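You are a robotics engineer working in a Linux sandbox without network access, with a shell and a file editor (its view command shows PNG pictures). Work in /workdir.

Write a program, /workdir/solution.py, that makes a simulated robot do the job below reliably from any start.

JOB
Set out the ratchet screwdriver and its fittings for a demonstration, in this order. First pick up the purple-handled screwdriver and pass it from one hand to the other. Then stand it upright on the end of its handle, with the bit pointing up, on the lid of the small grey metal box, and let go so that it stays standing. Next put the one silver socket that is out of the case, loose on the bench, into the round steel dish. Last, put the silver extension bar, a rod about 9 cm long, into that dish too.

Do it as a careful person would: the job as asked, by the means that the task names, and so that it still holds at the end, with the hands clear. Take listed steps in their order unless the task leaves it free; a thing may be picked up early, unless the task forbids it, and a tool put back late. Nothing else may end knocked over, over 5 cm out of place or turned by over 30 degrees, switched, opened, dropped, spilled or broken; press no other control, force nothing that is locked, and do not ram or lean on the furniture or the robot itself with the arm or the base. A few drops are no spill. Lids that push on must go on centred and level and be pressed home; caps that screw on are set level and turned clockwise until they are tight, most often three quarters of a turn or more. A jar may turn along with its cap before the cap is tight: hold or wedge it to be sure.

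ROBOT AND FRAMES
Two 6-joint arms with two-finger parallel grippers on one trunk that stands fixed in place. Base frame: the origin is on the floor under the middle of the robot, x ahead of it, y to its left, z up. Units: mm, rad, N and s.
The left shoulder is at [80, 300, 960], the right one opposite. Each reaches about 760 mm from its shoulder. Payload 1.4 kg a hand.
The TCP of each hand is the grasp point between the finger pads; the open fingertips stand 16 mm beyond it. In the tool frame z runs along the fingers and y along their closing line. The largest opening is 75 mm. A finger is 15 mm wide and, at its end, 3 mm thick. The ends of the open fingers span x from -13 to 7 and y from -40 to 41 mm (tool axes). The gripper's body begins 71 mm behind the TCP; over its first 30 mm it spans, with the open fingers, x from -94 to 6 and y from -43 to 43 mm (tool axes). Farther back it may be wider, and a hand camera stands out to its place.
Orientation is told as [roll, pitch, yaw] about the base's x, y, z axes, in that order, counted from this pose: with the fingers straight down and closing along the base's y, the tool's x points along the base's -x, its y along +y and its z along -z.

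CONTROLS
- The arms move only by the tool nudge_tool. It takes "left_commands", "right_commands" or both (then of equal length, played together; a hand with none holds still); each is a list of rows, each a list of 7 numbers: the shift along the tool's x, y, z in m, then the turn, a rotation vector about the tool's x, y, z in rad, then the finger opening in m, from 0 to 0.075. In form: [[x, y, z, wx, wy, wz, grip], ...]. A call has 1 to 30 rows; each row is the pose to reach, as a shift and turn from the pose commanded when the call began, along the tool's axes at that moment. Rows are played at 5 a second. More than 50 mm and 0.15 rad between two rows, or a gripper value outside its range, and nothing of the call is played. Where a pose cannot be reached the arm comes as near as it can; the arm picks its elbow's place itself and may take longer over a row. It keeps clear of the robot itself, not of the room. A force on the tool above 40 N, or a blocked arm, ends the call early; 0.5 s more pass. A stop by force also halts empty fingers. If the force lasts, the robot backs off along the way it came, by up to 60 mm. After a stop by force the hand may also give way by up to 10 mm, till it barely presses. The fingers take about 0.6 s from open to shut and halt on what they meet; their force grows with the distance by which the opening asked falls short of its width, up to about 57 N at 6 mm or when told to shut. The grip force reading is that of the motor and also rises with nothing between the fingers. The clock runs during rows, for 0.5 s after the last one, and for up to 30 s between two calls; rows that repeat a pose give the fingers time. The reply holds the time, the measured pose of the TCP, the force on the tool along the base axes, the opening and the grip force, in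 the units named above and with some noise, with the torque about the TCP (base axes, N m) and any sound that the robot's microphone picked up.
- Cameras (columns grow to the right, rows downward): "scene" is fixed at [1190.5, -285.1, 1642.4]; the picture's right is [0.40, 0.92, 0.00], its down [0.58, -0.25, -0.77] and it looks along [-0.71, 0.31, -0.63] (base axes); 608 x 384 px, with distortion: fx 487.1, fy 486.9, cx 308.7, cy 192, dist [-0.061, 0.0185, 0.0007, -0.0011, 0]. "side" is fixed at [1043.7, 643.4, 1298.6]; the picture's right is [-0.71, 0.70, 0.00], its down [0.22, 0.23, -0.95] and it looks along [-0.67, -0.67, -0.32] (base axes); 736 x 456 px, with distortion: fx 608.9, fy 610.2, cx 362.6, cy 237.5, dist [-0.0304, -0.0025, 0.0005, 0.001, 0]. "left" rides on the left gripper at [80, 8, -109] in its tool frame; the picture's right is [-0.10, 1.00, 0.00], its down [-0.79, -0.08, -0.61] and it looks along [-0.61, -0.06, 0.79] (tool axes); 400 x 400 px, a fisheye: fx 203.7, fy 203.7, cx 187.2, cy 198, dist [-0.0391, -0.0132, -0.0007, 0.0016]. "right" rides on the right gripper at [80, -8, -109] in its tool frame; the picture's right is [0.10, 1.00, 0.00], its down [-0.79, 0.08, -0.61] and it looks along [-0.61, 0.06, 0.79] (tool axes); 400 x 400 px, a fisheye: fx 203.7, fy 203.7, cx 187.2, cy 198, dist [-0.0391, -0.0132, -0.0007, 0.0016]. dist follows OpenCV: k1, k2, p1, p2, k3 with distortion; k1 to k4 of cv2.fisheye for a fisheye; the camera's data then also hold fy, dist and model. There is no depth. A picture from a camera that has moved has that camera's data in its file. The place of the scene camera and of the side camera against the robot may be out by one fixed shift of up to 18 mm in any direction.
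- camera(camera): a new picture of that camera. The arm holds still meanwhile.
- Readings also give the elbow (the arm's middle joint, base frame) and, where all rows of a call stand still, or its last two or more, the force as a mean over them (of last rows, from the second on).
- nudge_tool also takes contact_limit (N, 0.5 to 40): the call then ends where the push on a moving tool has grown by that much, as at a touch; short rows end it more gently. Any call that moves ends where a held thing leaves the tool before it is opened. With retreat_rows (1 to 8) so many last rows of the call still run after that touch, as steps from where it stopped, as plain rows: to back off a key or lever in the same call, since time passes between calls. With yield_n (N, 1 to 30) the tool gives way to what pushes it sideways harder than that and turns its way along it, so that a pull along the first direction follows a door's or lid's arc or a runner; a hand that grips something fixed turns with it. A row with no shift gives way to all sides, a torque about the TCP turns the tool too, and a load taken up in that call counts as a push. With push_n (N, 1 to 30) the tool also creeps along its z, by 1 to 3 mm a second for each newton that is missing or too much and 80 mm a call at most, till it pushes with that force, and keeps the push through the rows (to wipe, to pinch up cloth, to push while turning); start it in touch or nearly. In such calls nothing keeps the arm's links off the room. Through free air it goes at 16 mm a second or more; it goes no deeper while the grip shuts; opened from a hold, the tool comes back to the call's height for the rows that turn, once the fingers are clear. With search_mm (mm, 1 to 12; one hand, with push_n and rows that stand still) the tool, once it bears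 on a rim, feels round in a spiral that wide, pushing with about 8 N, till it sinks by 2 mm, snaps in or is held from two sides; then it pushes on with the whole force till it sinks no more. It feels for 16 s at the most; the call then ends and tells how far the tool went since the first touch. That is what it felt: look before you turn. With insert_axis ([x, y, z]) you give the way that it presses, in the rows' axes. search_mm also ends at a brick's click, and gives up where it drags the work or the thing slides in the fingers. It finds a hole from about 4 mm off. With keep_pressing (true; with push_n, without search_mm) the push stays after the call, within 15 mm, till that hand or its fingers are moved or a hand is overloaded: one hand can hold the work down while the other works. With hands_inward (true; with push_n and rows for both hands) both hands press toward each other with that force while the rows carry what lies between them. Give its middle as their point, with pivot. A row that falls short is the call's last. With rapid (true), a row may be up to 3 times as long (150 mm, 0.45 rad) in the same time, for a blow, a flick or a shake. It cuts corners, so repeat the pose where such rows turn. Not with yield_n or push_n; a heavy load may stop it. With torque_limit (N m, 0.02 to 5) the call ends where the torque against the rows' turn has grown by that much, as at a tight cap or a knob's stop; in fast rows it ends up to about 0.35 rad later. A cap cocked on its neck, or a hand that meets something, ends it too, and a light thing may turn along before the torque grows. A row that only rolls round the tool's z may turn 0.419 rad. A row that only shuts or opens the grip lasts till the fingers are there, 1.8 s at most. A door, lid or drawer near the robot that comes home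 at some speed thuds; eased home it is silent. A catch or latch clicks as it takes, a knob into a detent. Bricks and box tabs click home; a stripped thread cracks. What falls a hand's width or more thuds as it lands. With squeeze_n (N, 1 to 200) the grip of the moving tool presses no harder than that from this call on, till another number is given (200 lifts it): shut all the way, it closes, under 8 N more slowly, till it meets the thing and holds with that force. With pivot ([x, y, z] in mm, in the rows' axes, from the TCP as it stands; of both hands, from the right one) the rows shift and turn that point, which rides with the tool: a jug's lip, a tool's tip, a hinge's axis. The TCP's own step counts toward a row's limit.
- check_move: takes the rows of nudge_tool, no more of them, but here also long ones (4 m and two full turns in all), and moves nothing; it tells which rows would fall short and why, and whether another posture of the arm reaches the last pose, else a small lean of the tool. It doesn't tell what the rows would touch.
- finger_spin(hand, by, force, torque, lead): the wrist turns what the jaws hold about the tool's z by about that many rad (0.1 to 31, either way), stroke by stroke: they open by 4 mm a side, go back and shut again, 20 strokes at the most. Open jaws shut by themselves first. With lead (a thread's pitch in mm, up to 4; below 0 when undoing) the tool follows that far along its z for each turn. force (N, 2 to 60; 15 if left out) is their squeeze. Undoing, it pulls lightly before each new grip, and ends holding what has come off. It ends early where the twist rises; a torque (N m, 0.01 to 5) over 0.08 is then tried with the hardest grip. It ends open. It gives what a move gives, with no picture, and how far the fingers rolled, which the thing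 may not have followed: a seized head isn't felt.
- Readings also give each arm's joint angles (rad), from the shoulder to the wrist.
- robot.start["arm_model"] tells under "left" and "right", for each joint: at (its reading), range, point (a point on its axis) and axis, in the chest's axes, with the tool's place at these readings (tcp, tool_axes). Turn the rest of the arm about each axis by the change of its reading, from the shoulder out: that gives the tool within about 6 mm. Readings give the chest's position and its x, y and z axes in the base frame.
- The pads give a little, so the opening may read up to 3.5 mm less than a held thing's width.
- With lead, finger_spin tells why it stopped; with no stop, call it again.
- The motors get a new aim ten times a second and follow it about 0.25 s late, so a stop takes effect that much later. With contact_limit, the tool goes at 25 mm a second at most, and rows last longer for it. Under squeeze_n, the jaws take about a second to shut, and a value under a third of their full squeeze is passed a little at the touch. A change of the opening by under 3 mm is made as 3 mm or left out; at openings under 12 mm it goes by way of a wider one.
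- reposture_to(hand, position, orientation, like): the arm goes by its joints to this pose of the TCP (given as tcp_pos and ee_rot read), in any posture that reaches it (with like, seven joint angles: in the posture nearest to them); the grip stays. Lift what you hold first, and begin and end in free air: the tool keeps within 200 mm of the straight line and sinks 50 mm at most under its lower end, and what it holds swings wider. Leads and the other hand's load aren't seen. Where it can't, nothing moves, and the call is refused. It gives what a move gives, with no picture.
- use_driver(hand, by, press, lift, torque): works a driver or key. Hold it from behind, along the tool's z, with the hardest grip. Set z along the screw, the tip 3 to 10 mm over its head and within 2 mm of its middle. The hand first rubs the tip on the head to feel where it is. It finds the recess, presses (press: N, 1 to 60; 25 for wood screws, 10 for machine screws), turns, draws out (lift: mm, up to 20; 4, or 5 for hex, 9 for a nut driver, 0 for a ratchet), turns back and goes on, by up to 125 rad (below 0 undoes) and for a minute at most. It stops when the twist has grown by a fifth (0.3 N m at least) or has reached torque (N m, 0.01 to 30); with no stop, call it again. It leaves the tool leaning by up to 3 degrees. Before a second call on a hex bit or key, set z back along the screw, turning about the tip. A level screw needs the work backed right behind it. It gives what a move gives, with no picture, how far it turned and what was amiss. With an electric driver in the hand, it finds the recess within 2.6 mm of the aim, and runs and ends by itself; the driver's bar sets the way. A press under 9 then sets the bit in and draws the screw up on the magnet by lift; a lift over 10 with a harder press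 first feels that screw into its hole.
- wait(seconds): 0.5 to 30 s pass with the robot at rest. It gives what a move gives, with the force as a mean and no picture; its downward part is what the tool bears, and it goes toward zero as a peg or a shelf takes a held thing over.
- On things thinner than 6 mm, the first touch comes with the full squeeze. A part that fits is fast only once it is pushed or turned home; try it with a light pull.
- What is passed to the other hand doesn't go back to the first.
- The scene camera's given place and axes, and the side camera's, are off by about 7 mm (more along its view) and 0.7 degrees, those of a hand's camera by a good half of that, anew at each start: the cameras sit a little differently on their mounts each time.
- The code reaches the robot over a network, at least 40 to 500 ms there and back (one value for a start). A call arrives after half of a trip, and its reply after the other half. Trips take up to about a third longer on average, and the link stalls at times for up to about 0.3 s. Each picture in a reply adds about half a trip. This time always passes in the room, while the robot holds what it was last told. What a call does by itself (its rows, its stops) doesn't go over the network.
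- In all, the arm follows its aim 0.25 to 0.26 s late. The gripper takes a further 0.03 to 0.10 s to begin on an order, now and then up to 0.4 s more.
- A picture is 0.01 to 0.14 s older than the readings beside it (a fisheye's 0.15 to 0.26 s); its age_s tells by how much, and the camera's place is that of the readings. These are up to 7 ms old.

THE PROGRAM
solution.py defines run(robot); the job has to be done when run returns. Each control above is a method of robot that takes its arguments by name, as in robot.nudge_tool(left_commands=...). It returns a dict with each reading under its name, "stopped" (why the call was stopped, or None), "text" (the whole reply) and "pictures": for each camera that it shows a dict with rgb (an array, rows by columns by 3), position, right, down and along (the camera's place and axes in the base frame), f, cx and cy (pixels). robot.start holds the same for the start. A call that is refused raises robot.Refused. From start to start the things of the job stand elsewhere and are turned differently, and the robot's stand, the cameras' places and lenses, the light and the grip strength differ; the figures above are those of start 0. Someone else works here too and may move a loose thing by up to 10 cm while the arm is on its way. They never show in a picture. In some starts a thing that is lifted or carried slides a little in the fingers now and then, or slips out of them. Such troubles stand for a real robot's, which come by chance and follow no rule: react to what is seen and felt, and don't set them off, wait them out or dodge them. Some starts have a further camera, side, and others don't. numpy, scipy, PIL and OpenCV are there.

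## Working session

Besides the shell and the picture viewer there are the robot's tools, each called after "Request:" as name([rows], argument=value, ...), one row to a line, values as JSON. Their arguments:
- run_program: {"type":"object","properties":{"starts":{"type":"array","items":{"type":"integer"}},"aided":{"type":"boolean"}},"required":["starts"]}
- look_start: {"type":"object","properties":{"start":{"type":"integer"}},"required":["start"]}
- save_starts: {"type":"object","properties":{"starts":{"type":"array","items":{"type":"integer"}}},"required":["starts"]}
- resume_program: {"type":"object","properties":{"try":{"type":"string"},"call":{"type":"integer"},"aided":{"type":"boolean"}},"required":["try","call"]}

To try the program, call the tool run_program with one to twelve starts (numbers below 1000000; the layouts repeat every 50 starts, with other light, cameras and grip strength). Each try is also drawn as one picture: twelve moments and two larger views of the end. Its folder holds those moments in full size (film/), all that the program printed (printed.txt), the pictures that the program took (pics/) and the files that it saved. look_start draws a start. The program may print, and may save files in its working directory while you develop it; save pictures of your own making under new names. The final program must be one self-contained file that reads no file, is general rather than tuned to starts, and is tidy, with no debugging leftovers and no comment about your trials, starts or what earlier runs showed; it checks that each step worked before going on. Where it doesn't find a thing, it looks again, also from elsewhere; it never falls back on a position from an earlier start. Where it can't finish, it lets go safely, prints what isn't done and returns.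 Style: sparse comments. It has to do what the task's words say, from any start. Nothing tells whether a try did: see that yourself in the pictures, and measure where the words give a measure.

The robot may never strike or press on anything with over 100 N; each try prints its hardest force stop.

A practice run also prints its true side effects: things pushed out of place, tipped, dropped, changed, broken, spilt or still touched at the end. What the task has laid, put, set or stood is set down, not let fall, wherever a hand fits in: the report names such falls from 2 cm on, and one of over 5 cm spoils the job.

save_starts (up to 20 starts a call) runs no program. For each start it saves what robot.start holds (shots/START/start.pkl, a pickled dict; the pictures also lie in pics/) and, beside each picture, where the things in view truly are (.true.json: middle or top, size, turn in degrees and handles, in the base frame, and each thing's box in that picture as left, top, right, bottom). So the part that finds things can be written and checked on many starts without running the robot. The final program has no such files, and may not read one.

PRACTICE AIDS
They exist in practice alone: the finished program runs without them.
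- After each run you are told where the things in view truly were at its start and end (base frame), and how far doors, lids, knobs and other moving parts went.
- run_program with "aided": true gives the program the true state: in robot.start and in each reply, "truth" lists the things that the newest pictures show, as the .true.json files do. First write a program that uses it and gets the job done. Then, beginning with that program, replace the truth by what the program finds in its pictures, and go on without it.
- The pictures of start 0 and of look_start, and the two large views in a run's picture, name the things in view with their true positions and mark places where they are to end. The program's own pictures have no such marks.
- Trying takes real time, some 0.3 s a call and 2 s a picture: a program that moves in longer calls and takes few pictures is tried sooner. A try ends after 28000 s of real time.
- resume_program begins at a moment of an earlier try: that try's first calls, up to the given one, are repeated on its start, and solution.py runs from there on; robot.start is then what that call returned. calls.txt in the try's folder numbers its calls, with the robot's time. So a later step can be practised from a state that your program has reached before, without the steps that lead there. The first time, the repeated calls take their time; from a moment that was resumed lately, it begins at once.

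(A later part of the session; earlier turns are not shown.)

View /tmp/k.png

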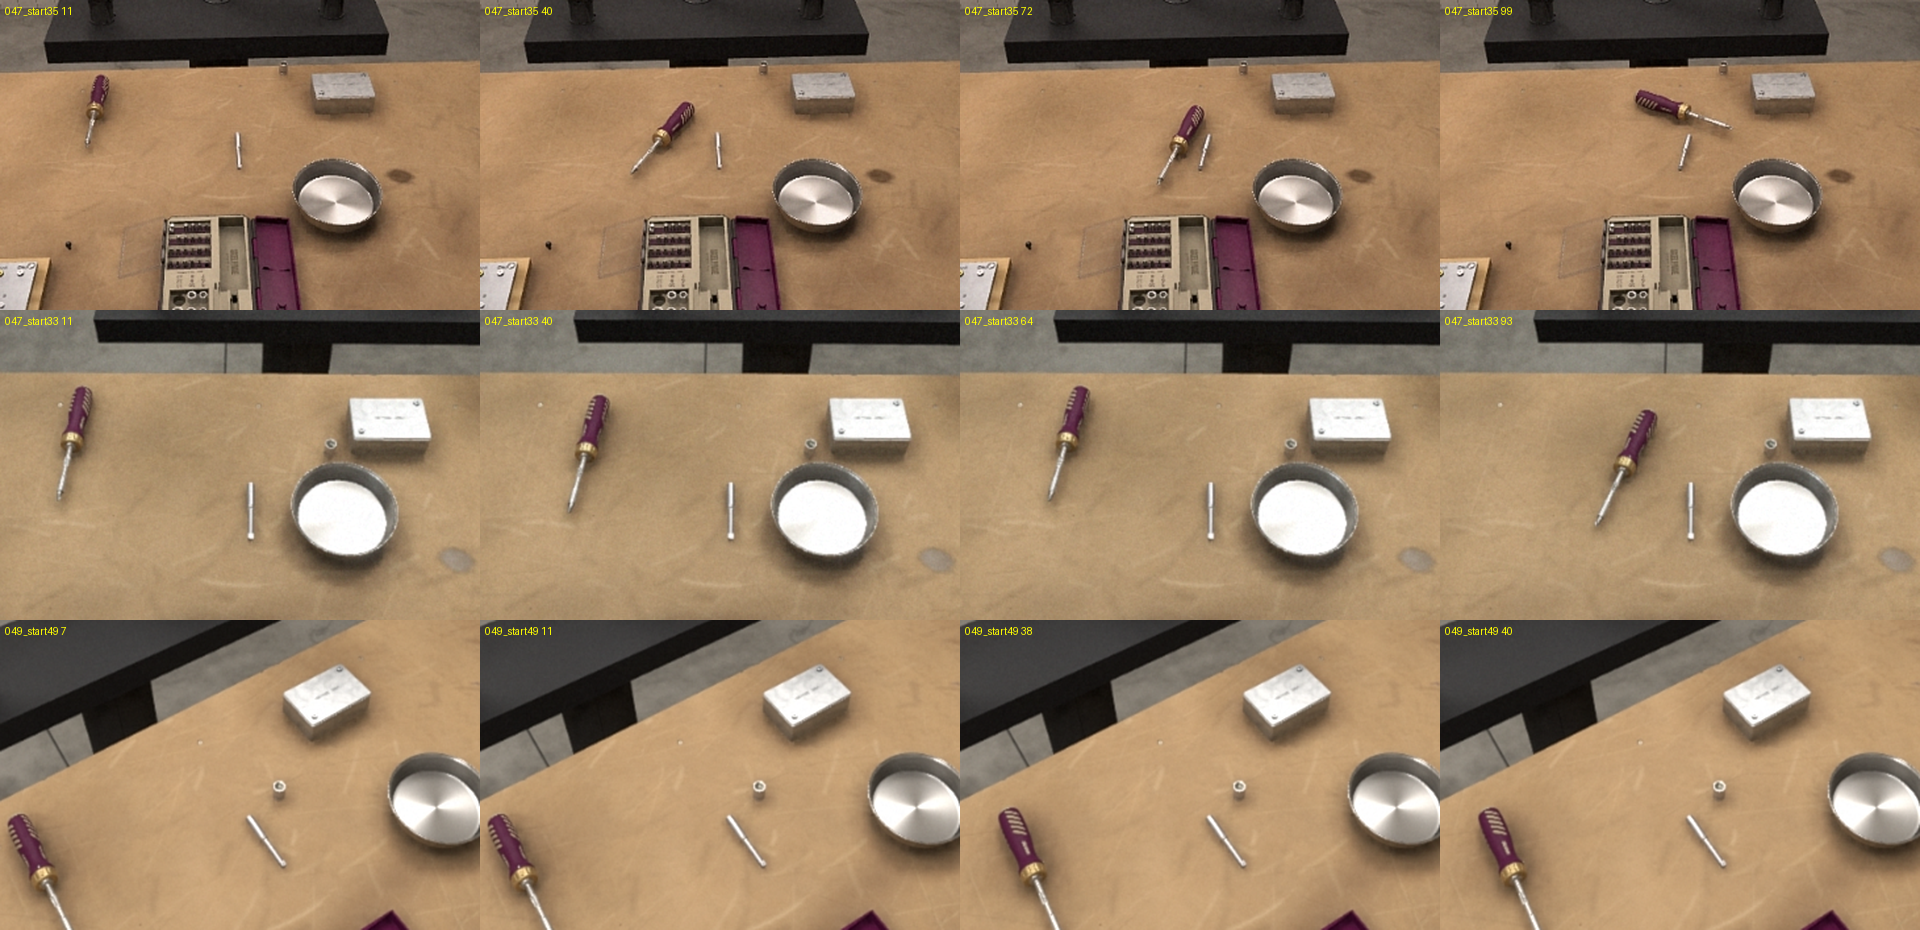

